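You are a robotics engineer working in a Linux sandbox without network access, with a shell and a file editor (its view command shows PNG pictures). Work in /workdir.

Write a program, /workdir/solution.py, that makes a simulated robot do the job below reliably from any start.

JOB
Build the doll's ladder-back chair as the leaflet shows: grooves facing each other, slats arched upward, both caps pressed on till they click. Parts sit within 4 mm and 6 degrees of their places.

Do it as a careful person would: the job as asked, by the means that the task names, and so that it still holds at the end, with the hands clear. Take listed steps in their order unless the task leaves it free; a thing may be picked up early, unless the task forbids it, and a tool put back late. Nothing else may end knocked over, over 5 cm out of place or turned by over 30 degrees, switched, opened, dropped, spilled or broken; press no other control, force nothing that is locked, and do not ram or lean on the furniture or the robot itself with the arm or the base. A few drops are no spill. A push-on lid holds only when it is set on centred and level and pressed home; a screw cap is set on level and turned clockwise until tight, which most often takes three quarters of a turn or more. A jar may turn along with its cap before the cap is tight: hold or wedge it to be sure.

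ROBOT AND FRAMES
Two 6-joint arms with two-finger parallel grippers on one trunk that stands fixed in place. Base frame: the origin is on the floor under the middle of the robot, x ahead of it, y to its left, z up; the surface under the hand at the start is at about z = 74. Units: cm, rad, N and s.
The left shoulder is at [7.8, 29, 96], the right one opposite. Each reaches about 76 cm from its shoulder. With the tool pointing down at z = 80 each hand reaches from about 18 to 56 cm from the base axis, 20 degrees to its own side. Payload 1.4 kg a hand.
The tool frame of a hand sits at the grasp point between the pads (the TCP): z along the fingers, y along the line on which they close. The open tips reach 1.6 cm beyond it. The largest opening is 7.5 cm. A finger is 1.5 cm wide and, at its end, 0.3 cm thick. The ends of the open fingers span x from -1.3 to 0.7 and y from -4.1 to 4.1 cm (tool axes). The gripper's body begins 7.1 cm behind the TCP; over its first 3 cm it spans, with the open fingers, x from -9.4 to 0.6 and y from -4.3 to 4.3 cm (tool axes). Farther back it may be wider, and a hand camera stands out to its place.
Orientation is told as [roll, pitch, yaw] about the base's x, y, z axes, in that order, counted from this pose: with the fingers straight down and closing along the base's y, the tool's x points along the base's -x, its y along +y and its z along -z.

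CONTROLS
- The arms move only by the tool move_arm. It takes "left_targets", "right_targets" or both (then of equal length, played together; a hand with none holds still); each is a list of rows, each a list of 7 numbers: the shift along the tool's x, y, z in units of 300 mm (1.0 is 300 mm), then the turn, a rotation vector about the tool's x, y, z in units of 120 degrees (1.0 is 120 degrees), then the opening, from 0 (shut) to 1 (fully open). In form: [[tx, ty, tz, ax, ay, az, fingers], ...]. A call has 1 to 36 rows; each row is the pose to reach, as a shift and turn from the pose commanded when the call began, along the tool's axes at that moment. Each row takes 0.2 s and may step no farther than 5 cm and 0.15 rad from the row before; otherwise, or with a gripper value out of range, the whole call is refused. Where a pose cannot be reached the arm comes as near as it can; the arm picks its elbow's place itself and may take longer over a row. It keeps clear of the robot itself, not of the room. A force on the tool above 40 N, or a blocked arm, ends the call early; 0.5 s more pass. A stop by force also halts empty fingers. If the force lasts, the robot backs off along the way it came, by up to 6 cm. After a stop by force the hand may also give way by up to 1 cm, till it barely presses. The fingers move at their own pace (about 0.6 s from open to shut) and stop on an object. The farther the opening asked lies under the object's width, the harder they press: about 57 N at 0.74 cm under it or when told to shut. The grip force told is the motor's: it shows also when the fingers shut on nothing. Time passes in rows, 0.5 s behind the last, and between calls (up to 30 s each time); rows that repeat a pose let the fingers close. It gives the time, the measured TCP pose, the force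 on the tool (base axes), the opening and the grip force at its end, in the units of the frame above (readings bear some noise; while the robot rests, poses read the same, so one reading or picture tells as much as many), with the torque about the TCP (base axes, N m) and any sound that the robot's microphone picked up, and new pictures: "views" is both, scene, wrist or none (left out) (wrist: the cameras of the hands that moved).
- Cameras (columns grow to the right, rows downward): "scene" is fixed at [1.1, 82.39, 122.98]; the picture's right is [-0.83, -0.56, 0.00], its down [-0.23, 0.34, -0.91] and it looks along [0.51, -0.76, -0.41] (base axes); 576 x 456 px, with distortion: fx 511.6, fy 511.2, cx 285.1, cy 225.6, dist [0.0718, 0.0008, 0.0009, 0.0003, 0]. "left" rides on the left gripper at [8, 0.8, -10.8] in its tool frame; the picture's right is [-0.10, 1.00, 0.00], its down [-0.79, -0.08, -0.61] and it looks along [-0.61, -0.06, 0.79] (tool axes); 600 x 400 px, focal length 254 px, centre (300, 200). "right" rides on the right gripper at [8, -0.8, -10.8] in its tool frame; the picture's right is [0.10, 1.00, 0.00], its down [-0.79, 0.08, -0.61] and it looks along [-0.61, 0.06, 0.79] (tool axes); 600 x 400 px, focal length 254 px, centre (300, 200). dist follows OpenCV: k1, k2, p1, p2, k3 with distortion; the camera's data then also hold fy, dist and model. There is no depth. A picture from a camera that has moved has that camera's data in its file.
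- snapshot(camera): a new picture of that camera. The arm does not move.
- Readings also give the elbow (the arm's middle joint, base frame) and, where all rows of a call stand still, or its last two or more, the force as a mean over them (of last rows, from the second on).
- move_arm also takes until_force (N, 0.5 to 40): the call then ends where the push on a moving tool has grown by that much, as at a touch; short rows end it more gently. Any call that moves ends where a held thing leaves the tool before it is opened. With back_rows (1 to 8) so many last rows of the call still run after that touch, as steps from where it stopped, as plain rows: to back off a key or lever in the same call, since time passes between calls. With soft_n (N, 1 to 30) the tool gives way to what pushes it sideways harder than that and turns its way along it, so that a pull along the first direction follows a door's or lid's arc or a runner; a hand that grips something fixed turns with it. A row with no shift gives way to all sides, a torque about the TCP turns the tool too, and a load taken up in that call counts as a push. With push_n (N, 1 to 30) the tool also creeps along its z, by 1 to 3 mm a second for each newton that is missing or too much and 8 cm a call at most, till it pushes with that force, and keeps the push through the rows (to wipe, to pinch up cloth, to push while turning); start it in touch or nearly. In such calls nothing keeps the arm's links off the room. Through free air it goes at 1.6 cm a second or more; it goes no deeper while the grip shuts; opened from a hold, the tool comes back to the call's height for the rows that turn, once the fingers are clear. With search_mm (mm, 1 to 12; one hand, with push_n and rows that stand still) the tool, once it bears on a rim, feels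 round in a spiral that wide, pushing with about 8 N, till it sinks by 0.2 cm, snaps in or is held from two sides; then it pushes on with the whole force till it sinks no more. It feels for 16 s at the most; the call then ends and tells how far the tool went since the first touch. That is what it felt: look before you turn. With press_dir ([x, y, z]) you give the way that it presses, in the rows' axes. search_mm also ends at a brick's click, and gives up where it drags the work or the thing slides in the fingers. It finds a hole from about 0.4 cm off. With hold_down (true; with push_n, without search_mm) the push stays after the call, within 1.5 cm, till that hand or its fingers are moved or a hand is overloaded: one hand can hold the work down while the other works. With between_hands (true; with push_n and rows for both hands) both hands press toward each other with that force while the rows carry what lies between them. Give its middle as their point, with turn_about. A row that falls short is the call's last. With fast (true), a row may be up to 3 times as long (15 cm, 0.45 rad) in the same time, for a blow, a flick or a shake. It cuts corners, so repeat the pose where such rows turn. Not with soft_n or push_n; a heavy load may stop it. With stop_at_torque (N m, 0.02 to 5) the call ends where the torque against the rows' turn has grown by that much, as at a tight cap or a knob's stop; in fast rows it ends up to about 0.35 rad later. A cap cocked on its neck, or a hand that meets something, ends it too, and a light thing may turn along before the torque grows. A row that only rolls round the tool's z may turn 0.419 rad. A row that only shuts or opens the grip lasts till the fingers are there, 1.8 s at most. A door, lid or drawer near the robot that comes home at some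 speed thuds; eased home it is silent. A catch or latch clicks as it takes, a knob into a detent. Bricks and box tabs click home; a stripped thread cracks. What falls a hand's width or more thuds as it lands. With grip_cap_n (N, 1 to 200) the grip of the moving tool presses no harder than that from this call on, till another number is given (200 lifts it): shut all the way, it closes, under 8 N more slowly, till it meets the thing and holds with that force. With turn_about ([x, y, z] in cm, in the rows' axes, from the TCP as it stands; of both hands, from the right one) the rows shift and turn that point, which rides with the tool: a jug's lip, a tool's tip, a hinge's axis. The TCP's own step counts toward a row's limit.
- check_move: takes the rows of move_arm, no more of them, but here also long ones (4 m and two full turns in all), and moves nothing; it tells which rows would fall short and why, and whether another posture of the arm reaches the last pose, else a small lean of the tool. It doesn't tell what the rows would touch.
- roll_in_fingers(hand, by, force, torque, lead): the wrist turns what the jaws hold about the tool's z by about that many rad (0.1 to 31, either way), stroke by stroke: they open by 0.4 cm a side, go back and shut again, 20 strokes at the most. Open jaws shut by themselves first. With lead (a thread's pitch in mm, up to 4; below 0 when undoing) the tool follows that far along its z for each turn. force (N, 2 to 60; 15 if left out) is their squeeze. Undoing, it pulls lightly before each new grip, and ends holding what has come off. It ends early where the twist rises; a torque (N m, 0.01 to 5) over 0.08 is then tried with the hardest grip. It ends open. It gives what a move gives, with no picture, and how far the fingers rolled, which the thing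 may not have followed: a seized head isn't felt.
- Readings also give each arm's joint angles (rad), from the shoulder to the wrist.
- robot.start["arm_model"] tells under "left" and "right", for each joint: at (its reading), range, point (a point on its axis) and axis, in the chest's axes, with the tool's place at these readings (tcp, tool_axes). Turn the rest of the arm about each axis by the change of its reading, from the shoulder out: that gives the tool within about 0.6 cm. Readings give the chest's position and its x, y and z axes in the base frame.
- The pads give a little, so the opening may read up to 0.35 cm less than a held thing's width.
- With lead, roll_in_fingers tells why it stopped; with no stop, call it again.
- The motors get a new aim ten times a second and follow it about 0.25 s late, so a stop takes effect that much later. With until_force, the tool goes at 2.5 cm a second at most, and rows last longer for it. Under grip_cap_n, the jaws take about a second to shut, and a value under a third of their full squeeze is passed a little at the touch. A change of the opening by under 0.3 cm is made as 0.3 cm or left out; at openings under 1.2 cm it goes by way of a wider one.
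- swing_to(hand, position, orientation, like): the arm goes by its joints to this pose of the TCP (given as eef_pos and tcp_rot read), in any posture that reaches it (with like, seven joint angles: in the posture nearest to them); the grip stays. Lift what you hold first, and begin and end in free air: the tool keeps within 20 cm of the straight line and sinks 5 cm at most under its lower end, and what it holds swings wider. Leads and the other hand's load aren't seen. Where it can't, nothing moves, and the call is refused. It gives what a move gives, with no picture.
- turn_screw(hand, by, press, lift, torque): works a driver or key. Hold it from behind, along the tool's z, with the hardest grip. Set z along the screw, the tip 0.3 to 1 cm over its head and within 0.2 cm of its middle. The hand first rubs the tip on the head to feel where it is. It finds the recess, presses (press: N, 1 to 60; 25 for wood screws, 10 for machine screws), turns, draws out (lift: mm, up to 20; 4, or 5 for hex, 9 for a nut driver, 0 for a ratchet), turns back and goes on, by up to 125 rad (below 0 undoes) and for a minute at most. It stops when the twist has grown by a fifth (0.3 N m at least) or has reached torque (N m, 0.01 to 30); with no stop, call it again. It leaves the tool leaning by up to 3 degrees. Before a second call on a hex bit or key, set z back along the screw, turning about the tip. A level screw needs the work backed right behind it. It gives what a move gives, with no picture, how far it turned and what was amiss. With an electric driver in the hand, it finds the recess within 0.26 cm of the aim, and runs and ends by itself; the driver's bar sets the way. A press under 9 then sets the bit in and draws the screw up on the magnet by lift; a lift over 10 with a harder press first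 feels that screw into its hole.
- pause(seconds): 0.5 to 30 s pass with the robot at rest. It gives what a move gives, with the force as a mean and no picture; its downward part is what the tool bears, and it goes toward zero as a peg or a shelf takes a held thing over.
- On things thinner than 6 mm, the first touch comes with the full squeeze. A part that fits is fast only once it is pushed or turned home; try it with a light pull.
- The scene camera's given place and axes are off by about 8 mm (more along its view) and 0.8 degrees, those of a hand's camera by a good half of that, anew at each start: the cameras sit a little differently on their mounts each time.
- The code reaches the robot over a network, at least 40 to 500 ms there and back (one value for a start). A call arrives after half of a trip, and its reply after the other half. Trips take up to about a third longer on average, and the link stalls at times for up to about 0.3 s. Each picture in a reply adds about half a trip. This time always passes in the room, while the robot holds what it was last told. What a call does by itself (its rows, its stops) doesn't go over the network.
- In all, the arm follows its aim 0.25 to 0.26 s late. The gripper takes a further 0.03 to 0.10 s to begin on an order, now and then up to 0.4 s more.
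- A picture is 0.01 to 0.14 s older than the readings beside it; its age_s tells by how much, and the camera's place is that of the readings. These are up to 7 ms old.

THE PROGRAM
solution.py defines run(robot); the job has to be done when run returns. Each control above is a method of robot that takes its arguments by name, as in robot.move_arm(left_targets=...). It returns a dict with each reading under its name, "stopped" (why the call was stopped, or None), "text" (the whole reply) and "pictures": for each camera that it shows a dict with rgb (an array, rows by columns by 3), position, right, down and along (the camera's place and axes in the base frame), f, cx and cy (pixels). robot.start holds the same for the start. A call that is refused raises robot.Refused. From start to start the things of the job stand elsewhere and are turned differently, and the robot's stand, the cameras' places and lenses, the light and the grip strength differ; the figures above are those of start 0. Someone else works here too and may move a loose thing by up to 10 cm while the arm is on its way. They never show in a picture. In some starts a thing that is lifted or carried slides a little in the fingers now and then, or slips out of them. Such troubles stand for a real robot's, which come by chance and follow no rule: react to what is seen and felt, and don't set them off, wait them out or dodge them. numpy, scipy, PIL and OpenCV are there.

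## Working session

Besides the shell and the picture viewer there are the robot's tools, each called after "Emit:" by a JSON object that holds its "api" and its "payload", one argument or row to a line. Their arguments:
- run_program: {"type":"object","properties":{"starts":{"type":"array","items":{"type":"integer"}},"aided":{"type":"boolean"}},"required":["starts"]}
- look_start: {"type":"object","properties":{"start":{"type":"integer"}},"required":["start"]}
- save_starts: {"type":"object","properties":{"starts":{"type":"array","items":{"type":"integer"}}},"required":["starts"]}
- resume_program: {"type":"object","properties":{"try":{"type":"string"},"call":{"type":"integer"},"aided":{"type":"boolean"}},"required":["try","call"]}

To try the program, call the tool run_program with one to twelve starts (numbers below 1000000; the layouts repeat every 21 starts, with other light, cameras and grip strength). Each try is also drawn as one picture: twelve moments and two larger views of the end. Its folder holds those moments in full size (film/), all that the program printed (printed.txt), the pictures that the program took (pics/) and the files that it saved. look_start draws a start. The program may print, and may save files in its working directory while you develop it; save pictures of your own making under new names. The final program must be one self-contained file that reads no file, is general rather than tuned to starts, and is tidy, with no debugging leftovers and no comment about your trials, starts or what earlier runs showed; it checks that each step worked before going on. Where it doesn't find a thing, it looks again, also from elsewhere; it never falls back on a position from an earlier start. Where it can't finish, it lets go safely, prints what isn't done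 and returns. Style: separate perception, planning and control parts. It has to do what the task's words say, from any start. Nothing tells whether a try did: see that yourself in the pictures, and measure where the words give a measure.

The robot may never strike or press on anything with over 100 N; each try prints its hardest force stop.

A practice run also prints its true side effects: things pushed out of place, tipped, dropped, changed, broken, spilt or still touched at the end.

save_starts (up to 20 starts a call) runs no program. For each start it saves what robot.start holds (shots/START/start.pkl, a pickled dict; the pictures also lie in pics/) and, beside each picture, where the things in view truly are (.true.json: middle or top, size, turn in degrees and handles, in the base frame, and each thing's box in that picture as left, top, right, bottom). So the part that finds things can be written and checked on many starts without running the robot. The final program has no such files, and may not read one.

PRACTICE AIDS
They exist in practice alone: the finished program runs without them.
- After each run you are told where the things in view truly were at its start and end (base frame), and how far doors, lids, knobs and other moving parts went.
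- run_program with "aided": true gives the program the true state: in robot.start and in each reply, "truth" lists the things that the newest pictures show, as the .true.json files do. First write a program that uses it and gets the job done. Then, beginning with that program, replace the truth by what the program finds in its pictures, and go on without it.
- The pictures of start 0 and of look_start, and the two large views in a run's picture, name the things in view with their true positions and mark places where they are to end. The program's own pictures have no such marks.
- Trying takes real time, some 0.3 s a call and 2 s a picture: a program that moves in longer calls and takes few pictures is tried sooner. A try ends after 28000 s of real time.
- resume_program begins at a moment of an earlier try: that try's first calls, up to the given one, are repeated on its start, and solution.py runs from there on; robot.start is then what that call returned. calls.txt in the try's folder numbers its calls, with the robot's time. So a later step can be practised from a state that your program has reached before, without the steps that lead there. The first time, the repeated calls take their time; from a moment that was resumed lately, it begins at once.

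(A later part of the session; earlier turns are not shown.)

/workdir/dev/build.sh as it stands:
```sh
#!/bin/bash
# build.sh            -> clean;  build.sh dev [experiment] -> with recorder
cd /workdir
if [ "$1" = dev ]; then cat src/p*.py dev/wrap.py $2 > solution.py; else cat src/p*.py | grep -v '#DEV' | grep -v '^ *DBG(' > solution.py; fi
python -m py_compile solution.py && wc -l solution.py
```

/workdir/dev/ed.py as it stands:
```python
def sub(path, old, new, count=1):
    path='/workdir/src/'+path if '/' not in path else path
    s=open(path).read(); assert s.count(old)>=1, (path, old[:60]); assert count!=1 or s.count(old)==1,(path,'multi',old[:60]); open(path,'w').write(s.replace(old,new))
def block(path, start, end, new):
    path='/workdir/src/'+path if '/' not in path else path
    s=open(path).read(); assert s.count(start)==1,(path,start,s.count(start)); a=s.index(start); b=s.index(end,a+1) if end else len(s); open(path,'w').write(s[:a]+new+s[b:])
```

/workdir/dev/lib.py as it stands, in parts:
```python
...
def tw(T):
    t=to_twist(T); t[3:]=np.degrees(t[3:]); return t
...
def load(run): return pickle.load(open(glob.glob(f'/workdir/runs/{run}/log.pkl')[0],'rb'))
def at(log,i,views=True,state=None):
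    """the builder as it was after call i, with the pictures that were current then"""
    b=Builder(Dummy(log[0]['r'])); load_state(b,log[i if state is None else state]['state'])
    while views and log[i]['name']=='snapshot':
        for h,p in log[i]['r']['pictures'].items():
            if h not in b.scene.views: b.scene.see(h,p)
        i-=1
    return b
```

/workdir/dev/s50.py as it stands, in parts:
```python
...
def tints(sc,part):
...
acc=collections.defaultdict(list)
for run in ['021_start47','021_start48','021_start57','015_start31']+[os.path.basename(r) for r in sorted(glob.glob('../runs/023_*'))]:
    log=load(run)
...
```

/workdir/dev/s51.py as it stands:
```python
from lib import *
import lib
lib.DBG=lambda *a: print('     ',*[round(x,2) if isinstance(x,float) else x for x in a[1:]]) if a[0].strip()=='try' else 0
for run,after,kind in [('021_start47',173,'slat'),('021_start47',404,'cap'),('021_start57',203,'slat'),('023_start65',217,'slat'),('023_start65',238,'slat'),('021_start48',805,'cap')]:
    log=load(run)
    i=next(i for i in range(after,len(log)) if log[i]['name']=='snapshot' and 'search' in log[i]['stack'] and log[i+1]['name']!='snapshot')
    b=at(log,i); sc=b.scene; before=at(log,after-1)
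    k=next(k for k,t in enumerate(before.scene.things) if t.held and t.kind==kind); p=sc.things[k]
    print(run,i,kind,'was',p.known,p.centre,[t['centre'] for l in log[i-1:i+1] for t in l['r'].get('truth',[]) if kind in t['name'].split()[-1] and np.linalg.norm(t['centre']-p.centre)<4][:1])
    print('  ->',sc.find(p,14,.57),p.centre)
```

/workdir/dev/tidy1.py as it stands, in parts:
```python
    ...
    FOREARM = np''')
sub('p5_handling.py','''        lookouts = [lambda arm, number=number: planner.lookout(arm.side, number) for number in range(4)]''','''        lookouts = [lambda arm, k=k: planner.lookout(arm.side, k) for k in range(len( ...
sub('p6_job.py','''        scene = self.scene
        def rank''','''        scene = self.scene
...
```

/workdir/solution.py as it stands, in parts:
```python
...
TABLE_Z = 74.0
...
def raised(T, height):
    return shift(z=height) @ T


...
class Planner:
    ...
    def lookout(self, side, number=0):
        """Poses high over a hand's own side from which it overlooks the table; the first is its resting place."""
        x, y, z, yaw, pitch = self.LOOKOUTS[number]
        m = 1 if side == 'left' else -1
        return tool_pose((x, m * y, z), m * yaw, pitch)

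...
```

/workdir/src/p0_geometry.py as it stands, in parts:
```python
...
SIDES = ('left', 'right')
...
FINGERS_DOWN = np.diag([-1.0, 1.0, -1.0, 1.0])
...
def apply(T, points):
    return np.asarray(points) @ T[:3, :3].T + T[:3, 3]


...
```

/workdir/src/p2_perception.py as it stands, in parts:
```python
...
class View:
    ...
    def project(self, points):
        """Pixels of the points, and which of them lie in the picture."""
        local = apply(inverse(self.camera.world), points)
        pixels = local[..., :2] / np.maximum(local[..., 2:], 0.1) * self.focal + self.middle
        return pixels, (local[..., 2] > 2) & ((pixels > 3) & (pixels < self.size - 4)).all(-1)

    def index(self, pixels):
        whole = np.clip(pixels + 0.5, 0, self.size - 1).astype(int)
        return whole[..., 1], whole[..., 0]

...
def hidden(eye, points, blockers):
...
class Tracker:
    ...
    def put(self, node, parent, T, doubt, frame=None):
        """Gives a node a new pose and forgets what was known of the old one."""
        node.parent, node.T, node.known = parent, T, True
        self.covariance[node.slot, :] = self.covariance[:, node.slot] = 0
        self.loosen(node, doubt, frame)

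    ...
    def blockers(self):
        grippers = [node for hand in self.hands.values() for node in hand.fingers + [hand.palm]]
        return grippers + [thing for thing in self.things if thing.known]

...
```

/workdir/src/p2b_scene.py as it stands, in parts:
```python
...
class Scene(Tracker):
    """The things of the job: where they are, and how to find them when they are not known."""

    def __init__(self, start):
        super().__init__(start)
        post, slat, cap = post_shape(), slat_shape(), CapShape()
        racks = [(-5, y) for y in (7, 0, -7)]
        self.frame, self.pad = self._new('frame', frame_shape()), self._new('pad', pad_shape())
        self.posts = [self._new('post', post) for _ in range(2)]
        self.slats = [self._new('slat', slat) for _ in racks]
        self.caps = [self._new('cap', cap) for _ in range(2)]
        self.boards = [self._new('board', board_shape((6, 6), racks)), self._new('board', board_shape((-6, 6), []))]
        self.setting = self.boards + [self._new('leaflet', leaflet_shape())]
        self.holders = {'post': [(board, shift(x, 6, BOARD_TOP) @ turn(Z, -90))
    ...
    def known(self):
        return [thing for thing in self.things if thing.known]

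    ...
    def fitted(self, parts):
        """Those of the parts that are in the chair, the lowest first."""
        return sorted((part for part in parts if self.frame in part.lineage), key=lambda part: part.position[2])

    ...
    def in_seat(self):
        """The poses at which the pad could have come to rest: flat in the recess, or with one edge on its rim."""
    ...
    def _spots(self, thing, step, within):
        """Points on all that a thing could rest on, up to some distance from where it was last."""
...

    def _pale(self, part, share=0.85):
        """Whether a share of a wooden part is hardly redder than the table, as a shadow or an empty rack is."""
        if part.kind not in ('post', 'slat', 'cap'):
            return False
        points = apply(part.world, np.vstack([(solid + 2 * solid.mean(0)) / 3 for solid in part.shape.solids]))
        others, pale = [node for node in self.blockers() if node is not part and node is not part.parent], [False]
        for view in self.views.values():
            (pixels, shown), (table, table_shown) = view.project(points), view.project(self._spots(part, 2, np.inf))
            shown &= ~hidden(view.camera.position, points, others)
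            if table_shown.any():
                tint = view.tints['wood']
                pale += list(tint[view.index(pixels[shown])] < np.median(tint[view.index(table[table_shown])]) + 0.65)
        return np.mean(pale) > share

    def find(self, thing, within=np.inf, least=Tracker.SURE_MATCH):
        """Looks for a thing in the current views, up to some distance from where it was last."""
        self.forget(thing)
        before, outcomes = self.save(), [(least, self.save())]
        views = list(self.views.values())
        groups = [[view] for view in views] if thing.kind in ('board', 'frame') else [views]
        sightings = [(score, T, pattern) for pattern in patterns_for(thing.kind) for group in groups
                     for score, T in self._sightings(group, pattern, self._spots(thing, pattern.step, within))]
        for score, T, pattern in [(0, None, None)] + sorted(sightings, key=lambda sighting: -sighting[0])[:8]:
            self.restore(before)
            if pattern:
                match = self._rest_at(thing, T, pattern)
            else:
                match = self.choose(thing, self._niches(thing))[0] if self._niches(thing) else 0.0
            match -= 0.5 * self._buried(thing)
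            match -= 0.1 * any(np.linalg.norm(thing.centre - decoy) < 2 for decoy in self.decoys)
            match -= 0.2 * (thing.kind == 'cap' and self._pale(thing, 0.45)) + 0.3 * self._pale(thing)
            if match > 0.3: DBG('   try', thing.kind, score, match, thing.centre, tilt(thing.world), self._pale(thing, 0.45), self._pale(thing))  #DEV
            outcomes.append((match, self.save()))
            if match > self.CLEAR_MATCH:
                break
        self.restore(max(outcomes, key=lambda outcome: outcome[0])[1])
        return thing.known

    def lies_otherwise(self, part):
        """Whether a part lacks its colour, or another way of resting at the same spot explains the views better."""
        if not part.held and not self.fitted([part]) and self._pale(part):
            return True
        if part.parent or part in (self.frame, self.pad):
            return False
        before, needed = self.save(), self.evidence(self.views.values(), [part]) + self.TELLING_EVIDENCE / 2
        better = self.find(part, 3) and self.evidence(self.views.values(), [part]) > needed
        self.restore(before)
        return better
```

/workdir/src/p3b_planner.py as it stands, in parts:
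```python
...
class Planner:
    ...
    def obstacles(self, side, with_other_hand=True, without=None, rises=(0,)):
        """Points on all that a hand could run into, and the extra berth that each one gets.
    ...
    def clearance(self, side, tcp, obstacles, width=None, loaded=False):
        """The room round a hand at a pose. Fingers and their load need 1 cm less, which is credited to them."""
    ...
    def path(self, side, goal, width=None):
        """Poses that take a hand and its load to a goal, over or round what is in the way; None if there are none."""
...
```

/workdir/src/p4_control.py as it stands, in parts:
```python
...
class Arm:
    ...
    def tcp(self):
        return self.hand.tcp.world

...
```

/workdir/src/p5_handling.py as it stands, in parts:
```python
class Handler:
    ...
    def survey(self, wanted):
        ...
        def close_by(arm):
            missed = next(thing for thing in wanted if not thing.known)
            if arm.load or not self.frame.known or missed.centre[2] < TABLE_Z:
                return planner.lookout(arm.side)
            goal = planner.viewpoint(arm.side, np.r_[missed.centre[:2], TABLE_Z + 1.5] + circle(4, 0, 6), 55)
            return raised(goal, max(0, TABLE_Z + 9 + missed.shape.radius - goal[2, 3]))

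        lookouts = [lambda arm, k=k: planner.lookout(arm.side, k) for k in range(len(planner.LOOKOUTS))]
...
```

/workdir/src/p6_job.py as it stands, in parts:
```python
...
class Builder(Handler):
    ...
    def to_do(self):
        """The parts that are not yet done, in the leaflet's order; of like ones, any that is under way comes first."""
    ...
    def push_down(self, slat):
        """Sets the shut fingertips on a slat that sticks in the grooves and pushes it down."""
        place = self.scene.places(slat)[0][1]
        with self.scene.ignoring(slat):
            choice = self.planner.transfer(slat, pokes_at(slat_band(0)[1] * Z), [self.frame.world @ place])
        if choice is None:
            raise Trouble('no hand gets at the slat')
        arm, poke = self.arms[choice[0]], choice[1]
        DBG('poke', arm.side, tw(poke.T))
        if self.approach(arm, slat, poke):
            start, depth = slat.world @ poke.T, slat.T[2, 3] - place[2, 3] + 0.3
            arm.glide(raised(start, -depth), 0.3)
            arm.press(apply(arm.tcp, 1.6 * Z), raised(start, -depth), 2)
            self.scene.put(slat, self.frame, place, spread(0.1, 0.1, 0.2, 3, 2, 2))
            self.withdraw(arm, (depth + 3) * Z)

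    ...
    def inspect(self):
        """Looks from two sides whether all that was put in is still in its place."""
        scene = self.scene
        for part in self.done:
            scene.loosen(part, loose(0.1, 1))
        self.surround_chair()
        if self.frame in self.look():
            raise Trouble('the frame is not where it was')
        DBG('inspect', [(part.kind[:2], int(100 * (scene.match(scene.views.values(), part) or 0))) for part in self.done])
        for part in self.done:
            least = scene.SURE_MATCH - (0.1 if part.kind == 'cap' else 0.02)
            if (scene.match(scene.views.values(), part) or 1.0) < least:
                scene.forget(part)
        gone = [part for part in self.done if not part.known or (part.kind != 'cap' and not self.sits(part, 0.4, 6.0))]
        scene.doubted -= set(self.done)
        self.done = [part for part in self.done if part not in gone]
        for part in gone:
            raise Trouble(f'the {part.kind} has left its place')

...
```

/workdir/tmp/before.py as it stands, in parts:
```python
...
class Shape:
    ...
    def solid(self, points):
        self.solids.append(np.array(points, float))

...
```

```bash
cd /workdir/dev; python - <<'E'
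from ed import *
block('p2b_scene.py',"    def _pale(self, part","    def find(self",'''    def off_colour(self, part):
        """The share of a part that has the wrong colour in the views: wood is redder than the table, the pad is not.

        Glare pales some of a real part, but a shadow or an empty holder with its outline is wrong all over.
        """
        if part in self.setting + [self.frame]:
            return 0.0
        points = apply(part.world, np.vstack([(solid + 2 * solid.mean(0)) / 3 for solid in part.shape.solids]))
        others, wrong = [node for node in self.blockers() if node is not part and node is not part.parent], [False]
        for view in self.views.values():
            (pixels, shown), (table, table_shown) = view.project(points), view.project(self._spots(part, 2, np.inf))
            shown &= ~hidden(view.camera.position, points, others)
            if table_shown.any():
                tint = view.tints['wood']
                pale = tint[view.index(pixels[shown])] < np.median(tint[view.index(table[table_shown])]) + 0.65
                wrong += list(~pale if part is self.pad else pale)
        return np.mean(wrong)

''')
sub('p2b_scene.py',"match -= 0.2 * (thing.kind == 'cap' and self._pale(thing, 0.45)) + 0.3 * self._pale(thing)","""off_colour = self.off_colour(thing)
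            match -= 0.3 * (off_colour > self.MOST_GLARE) + 0.2 * (off_colour > 0.45 and thing.kind in ('cap', 'pad'))""")
sub('p2b_scene.py',"self._pale(thing, 0.45), self._pale(thing))  #DEV","float(off_colour))  #DEV")
sub('p2b_scene.py',"and self._pale(part):","and self.off_colour(part) > self.MOST_GLARE:")
sub('p2b_scene.py','''when they are not known."""

''','''when they are not known."""

    MOST_GLARE = 0.85

''')
E
cat > s52.py <<'E'
from lib import *
import lib, collections
lib.DBG=lambda *a:0
acc=collections.defaultdict(list)
for run in [os.path.basename(r) for r in sorted(glob.glob('../runs/023_*')+glob.glob('../runs/037_*'))]:
    log=load(run)
    for i,l in enumerate(log):
        if l['name']=='snapshot' and l['state'] and (i+1==len(log) or log[i+1]['name']!='snapshot'):
            st=l['stack']; where='inspect' if 'inspect' in st else 'locate' if 'locate' in st else 'search' if 'search' in st else 'approach' if 'approach' in st and 'shove' not in st else None
            if not where: continue
            b=at(log,i); sc=b.scene
            ps=b.done if where=='inspect' else b.to_do()[:1] if where=='approach' else [sc.pad] if where=='search' else []
            for p in ps:
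                if p.known: acc[where,p.kind].append((round(float(sc.off_colour(p)),2),run[-3:],i))
            if where in('locate','search') and sc.frame.known and not sc.fitted([sc.pad]):
                sc.put(sc.pad,*sc.in_seat()[0]); acc[where,'ghost pad'].append((round(float(sc.off_colour(sc.pad)),2),run[-3:],i))
for k,v in sorted(acc.items()):
    print(k,len(v),np.percentile([x[0] for x in v],[0,5,50,95,100]),sorted(v,reverse='ghost' not in k[1])[:4])
print(len(np.vstack(sc.pad.shape.solids)))
E
export OMP_NUM_THREADS=1 OPENBLAS_NUM_THREADS=1; python s52.py
```

```text
('approach', 'cap') 124 [0.   0.   0.   0.09 0.31] [(0.31, '129', 333), (0.18, '129', 335), (0.11, 't58', 297), (0.11, '129', 380)]
('approach', 'pad') 67 [0. 0. 0. 0. 0.] [(0.0, 't75', 386), (0.0, 't75', 384), (0.0, 't71', 496), (0.0, 't71', 494)]
('approach', 'post') 120 [0.   0.   0.08 0.18 0.29] [(0.29, 't61', 82), (0.27, 't59', 24), (0.27, '126', 23), (0.24, '124', 29)]
('approach', 'slat') 212 [0.   0.   0.17 0.64 0.77] [(0.77, 't64', 111), (0.75, 't64', 109), (0.74, '127', 156), (0.73, 't58', 142)]
('inspect', 'cap') 54 [0.   0.   0.   0.2  0.38] [(0.38, 't71', 532), (0.34, '135', 400), (0.21, 't59', 424), (0.19, '128', 389)]
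('inspect', 'pad') 24 [0. 0. 0. 0. 0.] [(0.0, 't75', 423), (0.0, 't71', 532), (0.0, 't68', 399), (0.0, 't66', 484)]
('inspect', 'post') 62 [0.   0.   0.03 0.07 0.11] [(0.11, 't64', 394), (0.08, '135', 449), (0.07, 't66', 484), (0.07, '135', 184)]
('inspect', 'slat') 87 [0.   0.   0.02 0.17 0.7 ] [(0.7, '124', 387), (0.29, '131', 501), (0.2, '131', 501), (0.17, 't66', 422)]
('locate', 'ghost pad') 73 [0.36 0.51 0.79 0.97 0.97] [(0.36, '133', 156), (0.36, 't71', 280), (0.42, '125', 168), (0.45, 't68', 174)]
('search', 'ghost pad') 50 [0.33 0.45 0.93 0.97 0.97] [(0.33, '129', 8), (0.45, '127', 4), (0.45, '129', 4), (0.45, 't58', 4)]
('search', 'pad') 49 [0. 0. 0. 0. 0.] [(0.0, 't75', 4), (0.0, 't71', 489), (0.0, 't71', 4), (0.0, 't68', 4)]
16
```

```bash
cd /workdir/dev; python - <<'E'
from ed import *
sub('p2b_scene.py','''    def off_colour(self, part):
        """The share of a part that has the wrong colour in the views: wood is redder than the table, the pad is not.

        Glare pales some of a real part, but a shadow or an empty holder with its outline is wrong all over.
        """
        if part in self.setting + [self.frame]:
            return 0.0
''','''    def off_colour(self, part):
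        """Whether a part has the wrong colour in the views, as a shadow or an empty holder with its outline has.

        Wood is redder than the table; the pad is not.
        """
        if part.kind not in self.MOST_OFF_COLOUR:
            return False
''')
sub('p2b_scene.py',"        return np.mean(wrong)\n","        return np.mean(wrong) > self.MOST_OFF_COLOUR[part.kind]\n")
sub('p2b_scene.py',"    MOST_GLARE = 0.85\n","    MOST_OFF_COLOUR = {'post': 0.7, 'slat': 0.85, 'cap': 0.48, 'pad': 0.3}     # the shares that glare and blur explain\n")
sub('p2b_scene.py',"""off_colour = self.off_colour(thing)
            match -= 0.3 * (off_colour > self.MOST_GLARE) + 0.2 * (off_colour > 0.45 and thing.kind in ('cap', 'pad'))""","match -= 0.25 * self.off_colour(thing)")
sub('p2b_scene.py',"float(off_colour))  #DEV","self.off_colour(thing))  #DEV")
sub('p2b_scene.py',"self.off_colour(part) > self.MOST_GLARE:","self.off_colour(part):")
sub('p6_job.py',"least = scene.SURE_MATCH - (0.1 if part.kind == 'cap' else 0.02)","least = scene.SURE_MATCH - (0.1 if part.kind == 'cap' else 0.02) + 0.12 * scene.off_colour(part)")
E
export OMP_NUM_THREADS=1 OPENBLAS_NUM_THREADS=1; python s51.py | grep -- '->'; python - <<'E'
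from lib import *
import lib
log=load('037_start135'); b=at(log,391,False); P=b.planner; sc=b.scene
for i in range(384,397): print(i,log[i]['name'],log[i]['stack'][1:-2],[k for k in log[i]['kw']][:1])
for h in SIDES: print(h,b.arms[h].tcp[:3,3],tw(b.arms[h].tcp@FINGERS_DOWN)[3:],P.clearance(h,b.arms[h].tcp,P.obstacles(h)))
E
```

```text
  -> True [38.16 15.47 74.25]
  -> True [48.49  4.46 74.92]
  -> True [37.23 43.19 74.96]
  -> True [39.7  15.47 74.22]
  -> True [41.08 23.42 75.04]
  -> True [38.19 31.11 75.72]
384 move_arm ['build', 'back_off', 'rest', 'travel', 'follow'] ['right_targets']
385 swing_to ['build', 'back_off'] ['hand']
386 move_arm ['build', 'work', 'survey', 'search', 'reach', 'follow'] ['left_targets']
387 move_arm ['build', 'work', 'survey', 'search', 'reach', 'follow'] ['right_targets']
388 snapshot ['build', 'work', 'survey', 'search'] ['camera']
389 snapshot ['build', 'work', 'survey', 'search'] ['camera']
390 move_arm ['build', 'work', 'survey', 'search', 'reach', 'rest', 'travel', 'follow'] ['right_targets']
391 move_arm ['build', 'work', 'survey', 'search', 'reach', 'travel', 'follow'] ['left_targets']
392 move_arm ['build', 'back_off', 'rest', 'travel', 'follow'] ['right_targets']
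393 move_arm ['build', 'work', 'survey', 'search', 'reach', 'follow'] ['left_targets']
394 move_arm ['build', 'work', 'survey', 'search', 'reach', 'follow'] ['right_targets']
395 snapshot ['build', 'work', 'survey', 'search'] ['camera']
396 snapshot ['build', 'work', 'survey', 'search'] ['camera']
left [ 28.07  25.92 104.1 ] [ -0.42 -14.31  -7.38] 4.0
right [ 30.11 -37.79 101.71] [  0.19   0.14 -14.51] 4.0
```

```bash
cd /workdir/dev; python - <<'E'
from ed import *
sub('p5_handling.py',"""            return raised(goal, max(0, TABLE_Z + 9 + missed.shape.radius - goal[2, 3]))
""","""            goal = raised(goal, max(0, TABLE_Z + 9 + missed.shape.radius - goal[2, 3]))
            return goal if planner.path(arm.side, goal, 0.0) else planner.lookout(arm.side)
""")
E
cd ..; dev/build.sh; awk 'length>120' solution.py; cd dev; export OMP_NUM_THREADS=1 OPENBLAS_NUM_THREADS=1; (python s43.py 0 > ../tmp/f1.txt &); python s43.py 1 > ../tmp/f2.txt; sleep 20; cat ../tmp/f1.txt ../tmp/f2.txt | sed -E 's/ [-0-9.]+\/[-0-9.,\/]+ / /g'; cd ..; dev/build.sh dev
```

```text
2477 solution.py
015_start21 35s fr 0.1 m0.74 | po 0.2 m0.73 | sl 0.1 m0.71 | ca 0.1 m0.79 | ca 0.1 m0.73 |
015_start23 36s fr 0.1 m0.74 | po 0.2 m0.76 | sl 0.1 m0.76 | ca 0.2 m0.80 | ca 0.1 m0.77 |
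015_start25 41s fr 0.1 m0.74 | po 0.2 m0.77 | sl 0.2 m0.74 | ca 0.1 m0.79 | ca 0.2 m0.72 |
015_start27 46s fr 0.8 m0.70 | po 0.6 m0.71 | sl 1.0 m0.70 | ca 0.4 m0.75 | None
015_start29 31s fr 1.0 m0.76 | po 0.8 m0.78 | sl 1.4 m0.77 | ca 0.5 m0.80 | ca 1.3 m0.78 |
015_start31 24s fr 0.4 m0.73 | po 0.4 m0.76 | sl 0.4 m0.73 | ca 0.3 m0.78 | ca 0.4 m0.80 |
018_start33 34s fr 0.2 m0.74 | po 0.3 m0.75 | sl 0.4 m0.77 | ca 0.2 m0.78 | ca 0.3 m0.77 |
018_start35 24s fr 0.3 m0.79 | po 0.2 m0.83 | sl 0.5 m0.77 | ca 0.1 m0.81 | ca 0.3 m0.75 |
018_start37 19s fr 0.1 m0.75 | po 0.2 m0.79 | sl 0.1 m0.72 | ca 0.1 m0.80 | ca 0.1 m0.73 |
018_start39 20s fr 0.4 m0.70 | po 0.5 m0.70 | sl 0.8 m0.73 | ca 0.4 m0.67 | ca 0.5 m0.78 |
018_start41 21s fr 0.2 m0.72 | po 0.2 m0.72 | sl 0.2 m0.72 | ca 0.1 m0.75 | ca 0.2 m0.72 |
018_start44 23s fr 0.4 m0.65 | po 0.4 m0.69 | sl 0.3 m0.71 | ca 0.4 m0.73 | ca 0.2 m0.65 |
015_start22 38s fr 0.2 m0.68 | po 0.2 m0.73 | sl 0.3 m0.74 | ca 0.2 m0.72 | ca 0.1 m0.80 |
015_start24 59s fr 0.4 m0.69 | po 0.5 m0.73 | sl 0.4 m0.74 | ca 0.4 m0.77 | None
015_start26 33s fr 0.1 m0.75 | po 0.1 m0.80 | sl 0.3 m0.73 | ca 0.2 m0.73 | ca 0.2 m0.78 |
015_start28 38s fr 0.2 m0.69 | po 0.2 m0.70 | sl 0.4 m0.70 | ca 0.3 m0.73 | ca 0.9 m0.66 |
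015_start30 25s fr 0.2 m0.73 | po 0.1 m0.74 | sl 0.2 m0.71 | ca 0.1 m0.78 | ca 0.2 m0.70 |
015_start32 25s fr 0.1 m0.70 | po 0.2 m0.73 | sl 0.1 m0.67 | ca 0.3 m0.78 | ca 0.1 m0.74 |
018_start34 23s fr 0.5 m0.71 | po 0.3 m0.76 | sl 1.1 m0.72 | ca 0.3 m0.78 | ca 0.8 m0.67 |
018_start36 22s fr 0.2 m0.73 | po 0.2 m0.75 | sl 0.3 m0.67 | ca 0.0 m0.77 | ca 0.4 m0.67 |
018_start38 21s fr 0.1 m0.72 | po 0.2 m0.80 | sl 0.1 m0.76 | ca 0.1 m0.71 | ca 0.1 m0.74 |
018_start40 24s fr 0.2 m0.75 | po 0.3 m0.82 | sl 0.3 m0.77 | ca 0.2 m0.77 | ca 0.2 m0.77 |
018_start43 29s fr 0.3 m0.70 | po 0.4 m0.73 | sl 0.5 m0.76 | ca 0.4 m0.73 | ca 0.3 m0.83 |
018_start45 34s fr 0.4 m0.69 | po 0.5 m0.71 | sl 0.4 m0.70 | ca 0.4 m0.76 | None
2569 solution.py
```

Emit:
{"api": "run_program", "payload": {
  "starts": [136,137,138,139,140,141,142,143,144,145,146,147],
  "aided": true
}}

```text
start 136: the program ran to its end; ended at 952 s after 371 calls; force stops 0; side effects: none; picture: runs/038_start136/film.png
truly, at the start (base frame, cm): doll chair frame middle [54.4, 2.8, 78.2], turned 104.0 degrees; grooved post middle [55.4, 20.0, 82.6], turned -174.0 degrees; grooved post middle [59.1, -31.1, 82.6], turned 167.0 degrees; arched slat middle [41.4, 29.7, 76.6], turned -84.0 degrees; arched slat middle [48.3, 30.4, 76.6], turned -84.0 degrees; arched slat middle [55.3, 31.0, 76.6], turned -84.0 degrees; seat pad middle [52.8, -43.7, 75.7], turned 154.0 degrees; post cap middle [47.6, 15.1, 76.0], turned -58.0 degrees; post cap middle [43.0, -37.5, 76.0], turned 44.0 degrees; parts board middle [48.8, 25.4, 75.3], turned -84.0 degrees; parts board middle [51.9, -35.5, 75.3], turned -103.0 degrees
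truly, at the end (base frame, cm): doll chair frame middle [36.4, 1.3, 78.2], turned -74.0 degrees; grooved post middle [41.0, -1.8, 88.4], turned 106.0 degrees; grooved post middle [38.7, 6.3, 88.4], turned -75.0 degrees; arched slat middle [39.9, 2.2, 93.5], turned -74.0 degrees; arched slat middle [39.9, 2.2, 89.9], turned -74.0 degrees; arched slat middle [39.9, 2.2, 86.3], turned -74.0 degrees; seat pad middle [35.7, 1.0, 82.8], turned -74.0 degrees; post cap middle [38.7, 6.3, 96.7], turned -66.0 degrees; post cap middle [41.0, -1.8, 96.7], turned 110.0 degrees; parts board middle [48.7, 25.4, 75.3], turned -85.0 degrees; parts board middle [51.8, -35.5, 75.3], turned -103.0 degrees
The chair is built.
calls 372 pics 174 wall 2611 cpu 291

start 137: the program ran to its end; ended at 1261 s after 549 calls; force stops 0; side effects: none; picture: runs/038_start137/film.png
truly, at the start (base frame, cm): doll chair frame middle [53.2, -4.5, 78.2], turned -35.0 degrees; grooved post middle [48.9, 23.6, 82.6], turned 173.0 degrees; grooved post middle [50.7, -22.1, 82.6], turned -170.0 degrees; arched slat middle [37.4, 36.1, 76.6], turned -97.0 degrees; arched slat middle [44.3, 35.2, 76.6], turned -97.0 degrees; arched slat middle [51.3, 34.4, 76.6], turned -97.0 degrees; seat pad middle [44.1, -40.4, 75.7], turned -154.0 degrees; post cap middle [37.4, 29.1, 76.0], turned -41.0 degrees; post cap middle [38.0, -31.1, 76.0], turned -94.0 degrees; parts board middle [43.7, 30.3, 75.3], turned -97.0 degrees; parts board middle [45.8, -29.0, 75.3], turned -80.0 degrees
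truly, at the end (base frame, cm): doll chair frame middle [36.4, 0.1, 78.2], turned -74.0 degrees; grooved post middle [41.0, -2.9, 88.4], turned 106.0 degrees; grooved post middle [38.6, 5.2, 88.4], turned -74.0 degrees; arched slat middle [39.8, 1.2, 93.5], turned 106.0 degrees; arched slat middle [39.8, 1.2, 89.9], turned 106.0 degrees; arched slat middle [39.8, 1.2, 86.3], turned 106.0 degrees; seat pad middle [35.6, -0.1, 82.8], turned -74.0 degrees; post cap middle [38.6, 5.2, 96.7], turned -77.0 degrees; post cap middle [41.0, -2.9, 96.7], turned -56.0 degrees; parts board middle [43.6, 30.3, 75.3], turned -97.0 degrees; parts board middle [45.7, -29.0, 75.3], turned -80.0 degrees
Setback: an end of the slat keeps missing its groove.
The chair is built.
calls 550 pics 293 wall 3449 cpu 423

start 138: the program ran to its end; ended at 966 s after 387 calls; force stops 0; side effects: none; picture: runs/038_start138/film.png
truly, at the start (base frame, cm): doll chair frame middle [55.2, -1.4, 78.2], turned 25.0 degrees; grooved post middle [52.5, 26.4, 82.6], turned -170.0 degrees; grooved post middle [53.8, -26.0, 82.6], turned 166.0 degrees; arched slat middle [37.8, 35.0, 76.6], turned -80.0 degrees; arched slat middle [44.7, 36.2, 76.6], turned -80.0 degrees; arched slat middle [51.5, 37.4, 76.6], turned -80.0 degrees; seat pad middle [45.9, -32.4, 75.7], turned -2.0 degrees; post cap middle [47.9, 23.4, 76.0], turned -14.0 degrees; post cap middle [49.0, -13.1, 75.2], turned -82.0 degrees; parts board middle [46.6, -30.5, 75.3], turned -104.0 degrees; parts board middle [45.5, 31.3, 75.3], turned -80.0 degrees
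truly, at the end (base frame, cm): doll chair frame middle [36.0, 0.5, 78.2], turned -75.0 degrees; grooved post middle [40.6, -2.6, 88.4], turned 105.0 degrees; grooved post middle [38.4, 5.5, 88.4], turned -75.0 degrees; arched slat middle [39.5, 1.5, 93.5], turned -75.0 degrees; arched slat middle [39.5, 1.4, 89.9], turned -75.0 degrees; arched slat middle [39.5, 1.5, 86.3], turned -75.0 degrees; seat pad middle [35.3, 0.3, 82.8], turned 105.0 degrees; post cap middle [38.4, 5.5, 96.7], turned -45.0 degrees; post cap middle [40.6, -2.6, 96.7], turned -58.0 degrees; parts board middle [45.3, 31.2, 75.3], turned -80.0 degrees; parts board middle [46.5, -30.4, 75.3], turned -103.0 degrees
The chair is built.
calls 388 pics 188 wall 2715 cpu 308

start 139: the program ran to its end; ended at 870 s after 386 calls; force stops 0; side effects: none; picture: runs/038_start139/film.png
truly, at the start (base frame, cm): doll chair frame middle [53.4, 2.5, 78.2], turned 70.0 degrees; grooved post middle [52.9, 29.2, 82.6], turned -177.0 degrees; grooved post middle [51.9, -17.0, 82.6], turned -175.0 degrees; arched slat middle [39.4, 39.6, 76.6], turned -87.0 degrees; arched slat middle [46.4, 39.9, 76.6], turned -87.0 degrees; arched slat middle [53.4, 40.3, 76.6], turned -87.0 degrees; seat pad middle [43.1, -29.9, 75.7], turned 176.0 degrees; post cap middle [32.4, 31.2, 75.2], turned -69.0 degrees; post cap middle [52.6, -23.8, 76.0], turned -100.0 degrees; parts board middle [46.4, -23.5, 75.3], turned -85.0 degrees; parts board middle [46.6, 34.9, 75.3], turned -87.0 degrees
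truly, at the end (base frame, cm): doll chair frame middle [36.6, 0.8, 78.2], turned -73.0 degrees; grooved post middle [41.3, -2.1, 88.4], turned 107.0 degrees; grooved post middle [38.8, 5.9, 88.4], turned -73.0 degrees; arched slat middle [40.1, 1.9, 93.5], turned 107.0 degrees; arched slat middle [40.0, 1.9, 89.9], turned 108.0 degrees; arched slat middle [40.0, 1.9, 86.3], turned 107.0 degrees; seat pad middle [35.9, 0.6, 82.8], turned -72.0 degrees; post cap middle [38.8, 5.9, 96.7], turned -107.0 degrees; post cap middle [41.3, -2.1, 96.7], turned -60.0 degrees; parts board middle [46.4, -23.5, 75.3], turned -85.0 degrees; parts board middle [46.4, 34.9, 75.3], turned -87.0 degrees
The chair is built.
calls 387 pics 189 wall 2549 cpu 294

start 140: the program ran to its end; ended at 892 s after 387 calls; force stops 0; side effects: none; picture: runs/038_start140/film.png
truly, at the start (base frame, cm): doll chair frame middle [54.0, 0.2, 78.2], turned 53.0 degrees; grooved post middle [51.4, 23.6, 82.6], turned 172.0 degrees; grooved post middle [54.2, -26.8, 82.6], turned -177.0 degrees; arched slat middle [40.1, 36.3, 76.6], turned -98.0 degrees; arched slat middle [47.0, 35.3, 76.6], turned -98.0 degrees; arched slat middle [54.0, 34.3, 76.6], turned -98.0 degrees; seat pad middle [43.9, -32.9, 75.7], turned -14.0 degrees; post cap middle [51.2, 13.7, 75.2], turned -146.0 degrees; post cap middle [41.0, -25.0, 76.0], turned -164.0 degrees; parts board middle [46.3, 30.4, 75.3], turned -98.0 degrees; parts board middle [48.5, -33.1, 75.3], turned -87.0 degrees
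truly, at the end (base frame, cm): doll chair frame middle [36.6, 1.2, 78.2], turned -74.0 degrees; grooved post middle [41.2, -1.9, 88.4], turned 106.0 degrees; grooved post middle [39.0, 6.2, 88.4], turned -75.0 degrees; arched slat middle [40.1, 2.2, 93.5], turned 106.0 degrees; arched slat middle [40.1, 2.2, 89.9], turned 106.0 degrees; arched slat middle [40.1, 2.2, 86.3], turned 105.0 degrees; seat pad middle [35.9, 1.0, 82.8], turned 106.0 degrees; post cap middle [39.0, 6.2, 96.7], turned -163.0 degrees; post cap middle [41.2, -1.9, 96.7], turned -122.0 degrees; parts board middle [46.1, 30.4, 75.3], turned -98.0 degrees; parts board middle [48.5, -33.1, 75.3], turned -87.0 degrees
The chair is built.
calls 388 pics 182 wall 2628 cpu 299

start 141: the program ran to its end; ended at 1209 s after 481 calls; force stops 0; side effects: none; picture: runs/038_start141/film.png
truly, at the start (base frame, cm): doll chair frame middle [50.1, 1.2, 78.2], turned -86.0 degrees; grooved post middle [45.7, 33.4, 82.6], turned 174.0 degrees; grooved post middle [48.4, -17.6, 82.6], turned -179.0 degrees; arched slat middle [33.8, 45.6, 76.6], turned -96.0 degrees; arched slat middle [40.8, 44.9, 76.6], turned -96.0 degrees; arched slat middle [47.7, 44.3, 76.6], turned -96.0 degrees; seat pad middle [39.4, -24.1, 75.7], turned -162.0 degrees; post cap middle [51.1, 49.6, 76.0], turned 165.0 degrees; post cap middle [26.3, -8.9, 75.2], turned 92.0 degrees; parts board middle [40.3, 40.0, 75.3], turned -96.0 degrees; parts board middle [42.5, -23.7, 75.3], turned -89.0 degrees
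truly, at the end (base frame, cm): doll chair frame middle [36.3, 1.0, 78.2], turned -74.0 degrees; grooved post middle [40.9, -2.1, 88.4], turned 106.0 degrees; grooved post middle [38.7, 6.0, 88.4], turned -75.0 degrees; arched slat middle [39.8, 1.9, 93.5], turned -74.0 degrees; arched slat middle [39.8, 1.9, 89.9], turned 105.0 degrees; arched slat middle [39.8, 1.9, 86.3], turned 106.0 degrees; seat pad middle [35.6, 0.8, 82.8], turned -74.0 degrees; post cap middle [40.9, -2.1, 96.7], turned 158.0 degrees; post cap middle [38.7, 6.0, 96.7], turned 137.0 degrees; parts board middle [42.5, -23.7, 75.3], turned -89.0 degrees; parts board middle [40.2, 40.0, 75.3], turned -96.0 degrees
Setback: the frame has slipped out.
Setback: the slat has slipped out.
Setback: stopped in row 1 (left hand): the held thing left the tool; the commanded pose is now the measured one.
Setback: the slat is not where it was.
The chair is built.
calls 482 pics 216 wall 3124 cpu 379

start 142: the program ran to its end; ended at 971 s after 416 calls; force stops 0; side effects: none; picture: runs/038_start142/film.png
truly, at the start (base frame, cm): doll chair frame middle [54.3, 7.6, 78.2], turned -61.0 degrees; grooved post middle [49.0, 36.0, 82.6], turned -175.0 degrees; grooved post middle [51.9, -10.2, 82.6], turned -165.0 degrees; arched slat middle [35.0, 45.8, 76.6], turned -85.0 degrees; arched slat middle [42.0, 46.5, 76.6], turned -85.0 degrees; arched slat middle [49.0, 47.1, 76.6], turned -85.0 degrees; seat pad middle [46.3, -25.7, 75.7], turned -65.0 degrees; post cap middle [52.9, 48.7, 76.0], turned -115.0 degrees; post cap middle [46.2, -8.2, 76.0], turned -152.0 degrees; parts board middle [42.5, 41.5, 75.3], turned -85.0 degrees; parts board middle [47.6, -17.5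, 75.3], turned -75.0 degrees
truly, at the end (base frame, cm): doll chair frame middle [35.9, 1.0, 78.2], turned -74.0 degrees; grooved post middle [40.5, -2.1, 88.4], turned 106.0 degrees; grooved post middle [38.2, 6.0, 88.4], turned -74.0 degrees; arched slat middle [39.3, 1.9, 93.5], turned 106.0 degrees; arched slat middle [39.3, 2.0, 89.9], turned 106.0 degrees; arched slat middle [39.3, 2.0, 86.3], turned 106.0 degrees; seat pad middle [35.1, 0.7, 82.8], turned 106.0 degrees; post cap middle [38.2, 6.0, 96.7], turned -169.0 degrees; post cap middle [40.5, -2.1, 96.7], turned -127.0 degrees; parts board middle [47.5, -17.5, 75.3], turned -75.0 degrees; parts board middle [42.3, 41.5, 75.3], turned -85.0 degrees
Setback: the post has slipped out.
The chair is built.
calls 417 pics 195 wall 2807 cpu 345

start 143: the program ran to its end; ended at 867 s after 375 calls; force stops 0; side effects: none; picture: runs/038_start143/film.png
truly, at the start (base frame, cm): doll chair frame middle [53.8, 1.7, 78.2], turned -146.0 degrees; grooved post middle [53.3, 33.2, 82.6], turned -164.0 degrees; grooved post middle [52.1, -19.4, 82.6], turned -171.0 degrees; arched slat middle [37.8, 40.1, 76.6], turned -74.0 degrees; arched slat middle [44.5, 42.1, 76.6], turned -74.0 degrees; arched slat middle [51.2, 44.0, 76.6], turned -74.0 degrees; seat pad middle [46.3, -31.1, 75.7], turned -175.0 degrees; post cap middle [50.1, 36.3, 76.0], turned 42.0 degrees; post cap middle [51.3, -9.5, 75.2], turned -37.0 degrees; parts board middle [45.9, 37.3, 75.3], turned -74.0 degrees; parts board middle [47.1, -26.3, 75.3], turned -81.0 degrees
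truly, at the end (base frame, cm): doll chair frame middle [36.5, 0.8, 78.2], turned -71.0 degrees; grooved post middle [41.3, -2.0, 88.4], turned 109.0 degrees; grooved post middle [38.5, 6.0, 88.4], turned -71.0 degrees; arched slat middle [39.9, 2.0, 93.5], turned 109.0 degrees; arched slat middle [39.9, 2.0, 89.9], turned 109.0 degrees; arched slat middle [39.9, 2.0, 86.3], turned 109.0 degrees; seat pad middle [35.8, 0.5, 82.8], turned -71.0 degrees; post cap middle [38.5, 6.0, 96.7], turned 16.0 degrees; post cap middle [41.3, -2.0, 96.7], turned -34.0 degrees; parts board middle [47.0, -26.3, 75.3], turned -81.0 degrees; parts board middle [45.8, 37.2, 75.3], turned -74.0 degrees
The chair is built.
calls 376 pics 180 wall 2546 cpu 287

start 144: the program ran to its end; ended at 865 s after 375 calls; force stops 0; side effects: none; picture: runs/038_start144/film.png
truly, at the start (base frame, cm): doll chair frame middle [53.7, 10.1, 78.2], turned -151.0 degrees; grooved post middle [60.0, 28.2, 82.6], turned -170.0 degrees; grooved post middle [56.3, -19.0, 82.6], turned 170.0 degrees; arched slat middle [45.3, 36.8, 76.6], turned -80.0 degrees; arched slat middle [52.2, 38.0, 76.6], turned -80.0 degrees; arched slat middle [59.1, 39.3, 76.6], turned -80.0 degrees; seat pad middle [50.1, -34.1, 75.7], turned 129.0 degrees; post cap middle [43.4, 22.0, 76.0], turned 154.0 degrees; post cap middle [49.1, -16.8, 76.0], turned 4.0 degrees; parts board middle [53.1, 33.1, 75.3], turned -80.0 degrees; parts board middle [49.3, -23.8, 75.3], turned -100.0 degrees
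truly, at the end (base frame, cm): doll chair frame middle [36.6, 1.1, 78.2], turned -77.0 degrees; grooved post middle [41.0, -2.1, 88.4], turned 103.0 degrees; grooved post middle [39.1, 6.0, 88.4], turned -77.0 degrees; arched slat middle [40.1, 1.9, 93.5], turned -77.0 degrees; arched slat middle [40.1, 1.9, 89.9], turned -77.0 degrees; arched slat middle [40.1, 2.0, 86.3], turned 103.0 degrees; seat pad middle [35.8, 0.9, 82.8], turned -77.0 degrees; post cap middle [39.1, 6.0, 96.7], turned 125.0 degrees; post cap middle [41.0, -2.1, 96.7], turned 25.0 degrees; parts board middle [49.2, -23.8, 75.3], turned -100.0 degrees; parts board middle [53.0, 33.1, 75.3], turned -80.0 degrees
The chair is built.
calls 376 pics 180 wall 2430 cpu 294

start 145: the program ran to its end; ended at 992 s after 411 calls; force stops 0; side effects: none; picture: runs/038_start145/film.png
truly, at the start (base frame, cm): doll chair frame middle [50.8, -2.5, 78.2], turned -15.0 degrees; grooved post middle [49.9, 20.5, 82.6], turned -172.0 degrees; grooved post middle [48.2, -24.6, 82.6], turned -178.0 degrees; arched slat middle [35.4, 29.5, 76.6], turned -82.0 degrees; arched slat middle [42.3, 30.5, 76.6], turned -82.0 degrees; arched slat middle [49.3, 31.5, 76.6], turned -82.0 degrees; seat pad middle [37.8, -36.8, 75.7], turned -117.0 degrees; post cap middle [33.4, 23.1, 76.0], turned -101.0 degrees; post cap middle [41.7, -19.2, 76.0], turned -169.0 degrees; parts board middle [42.4, -30.8, 75.3], turned -88.0 degrees; parts board middle [43.1, 25.5, 75.3], turned -82.0 degrees
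truly, at the end (base frame, cm): doll chair frame middle [35.4, 0.2, 78.2], turned -73.0 degrees; grooved post middle [40.0, -2.8, 88.4], turned 107.0 degrees; grooved post middle [37.6, 5.2, 88.4], turned -73.0 degrees; arched slat middle [38.9, 1.2, 93.5], turned -74.0 degrees; arched slat middle [38.8, 1.2, 89.9], turned -74.0 degrees; arched slat middle [38.8, 1.2, 86.3], turned -73.0 degrees; seat pad middle [34.6, 0.0, 82.8], turned -73.0 degrees; post cap middle [37.6, 5.2, 96.7], turned -75.0 degrees; post cap middle [40.0, -2.8, 96.7], turned -143.0 degrees; parts board middle [42.9, 25.5, 75.3], turned -82.0 degrees; parts board middle [42.3, -30.8, 75.3], turned -88.0 degrees
The chair is built.
calls 412 pics 209 wall 2807 cpu 320

start 146: the program ran to its end; ended at 1034 s after 399 calls; force stops 0; side effects: none; picture: runs/038_start146/film.png
truly, at the start (base frame, cm): doll chair frame middle [49.9, 9.8, 78.2], turned 96.0 degrees; grooved post middle [54.5, 32.1, 82.6], turned -169.0 degrees; grooved post middle [50.8, -14.0, 82.6], turned 175.0 degrees; arched slat middle [39.7, 40.6, 76.6], turned -79.0 degrees; arched slat middle [46.6, 41.8, 76.6], turned -79.0 degrees; arched slat middle [53.4, 43.1, 76.6], turned -79.0 degrees; seat pad middle [46.4, -20.6, 75.7], turned 26.0 degrees; post cap middle [38.6, 47.3, 76.0], turned -171.0 degrees; post cap middle [33.2, -11.6, 76.0], turned -171.0 degrees; parts board middle [44.3, -19.5, 75.3], turned -95.0 degrees; parts board middle [47.5, 36.9, 75.3], turned -79.0 degrees
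truly, at the end (base frame, cm): doll chair frame middle [36.1, 2.3, 78.2], turned -71.0 degrees; grooved post middle [40.8, -0.5, 88.4], turned 109.0 degrees; grooved post middle [38.1, 7.4, 88.4], turned -71.0 degrees; arched slat middle [39.5, 3.4, 93.5], turned 109.0 degrees; arched slat middle [39.5, 3.5, 89.9], turned 109.0 degrees; arched slat middle [39.5, 3.4, 86.3], turned 109.0 degrees; seat pad middle [35.3, 2.0, 82.8], turned 109.0 degrees; post cap middle [40.8, -0.5, 96.7], turned 120.0 degrees; post cap middle [38.1, 7.4, 96.7], turned -151.0 degrees; parts board middle [44.2, -19.5, 75.3], turned -94.0 degrees; parts board middle [47.2, 36.9, 75.3], turned -79.0 degrees
The chair is built.
calls 400 pics 194 wall 2729 cpu 294

start 147: the program ran to its end; ended at 2973 s after 1329 calls; force stops 3, the hardest at 40 N; side effects: none; picture: runs/038_start147/film.png
truly, at the start (base frame, cm): doll chair frame middle [51.3, 9.6, 78.2], turned 40.0 degrees; grooved post middle [52.6, 34.6, 82.6], turned 176.0 degrees; grooved post middle [52.1, -18.8, 82.6], turned 167.0 degrees; arched slat middle [40.4, 46.5, 76.6], turned -94.0 degrees; arched slat middle [47.3, 46.0, 76.6], turned -94.0 degrees; arched slat middle [54.3, 45.5, 76.6], turned -94.0 degrees; seat pad middle [46.9, -26.3, 75.7], turned 148.0 degrees; post cap middle [30.9, 40.5, 75.2], turned 72.0 degrees; post cap middle [35.0, -18.3, 76.0], turned -107.0 degrees; parts board middle [44.9, -23.3, 75.3], turned -103.0 degrees; parts board middle [47.0, 41.0, 75.3], turned -94.0 degrees
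truly, at the end (base frame, cm): doll chair frame middle [37.5, 1.1, 78.2], turned -75.0 degrees; grooved post middle [42.1, -2.1, 88.4], turned 104.0 degrees; grooved post middle [34.7, 18.8, 74.8], turned 97.0 degrees; arched slat middle [50.0, 20.2, 74.2], turned -154.0 degrees; arched slat middle [53.9, 1.1, 74.2], turned -41.0 degrees; arched slat middle [39.9, 2.4, 82.7], turned 111.0 degrees; seat pad middle [36.5, -43.9, 74.9], turned 144.0 degrees; post cap middle [33.6, 27.1, 74.9], turned 8.0 degrees; post cap middle [42.1, -2.1, 96.7], turned -106.0 degrees; parts board middle [44.9, -23.2, 75.3], turned -103.0 degrees; parts board middle [46.9, 41.0, 75.3], turned -94.0 degrees
Setback: the cap has slipped out.
Setback: the cap has yet to be pressed home.
Setback: stopped in row 1 (left hand): the force on the tool passed its limit at 40 N (the readings are from after the stop); the commanded pose is now the measured one.
Setback: stopped in row 1 (left hand): the force on the tool passed its limit at 40 N (the readings are from after the stop); the commanded pose is now the measured one.
Setback: stopped in row 23 (left hand): the arm was blocked; the commanded pose is now the measured one.
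Setback: stopped in row 1 (left hand): the force on the tool passed its limit at 40 N (the readings are from after the stop); the commanded pose is now the measured one.
Setback: the fingers did not close on the pad.
Setback: no hand gets a good hold of the pad.
Setback: the pad does not go in.
Setback: the pad does not go in.
Setback: the pad does not go in.
Setback: the pad does not go in.
Setback: the pad does not go in.
Setback: the pad does not go in.
Setback: the pad does not go in.
Setback: the pad does not go in.
Not done: pad.
calls 1330 pics 662 wall 6661 cpu 1147
```

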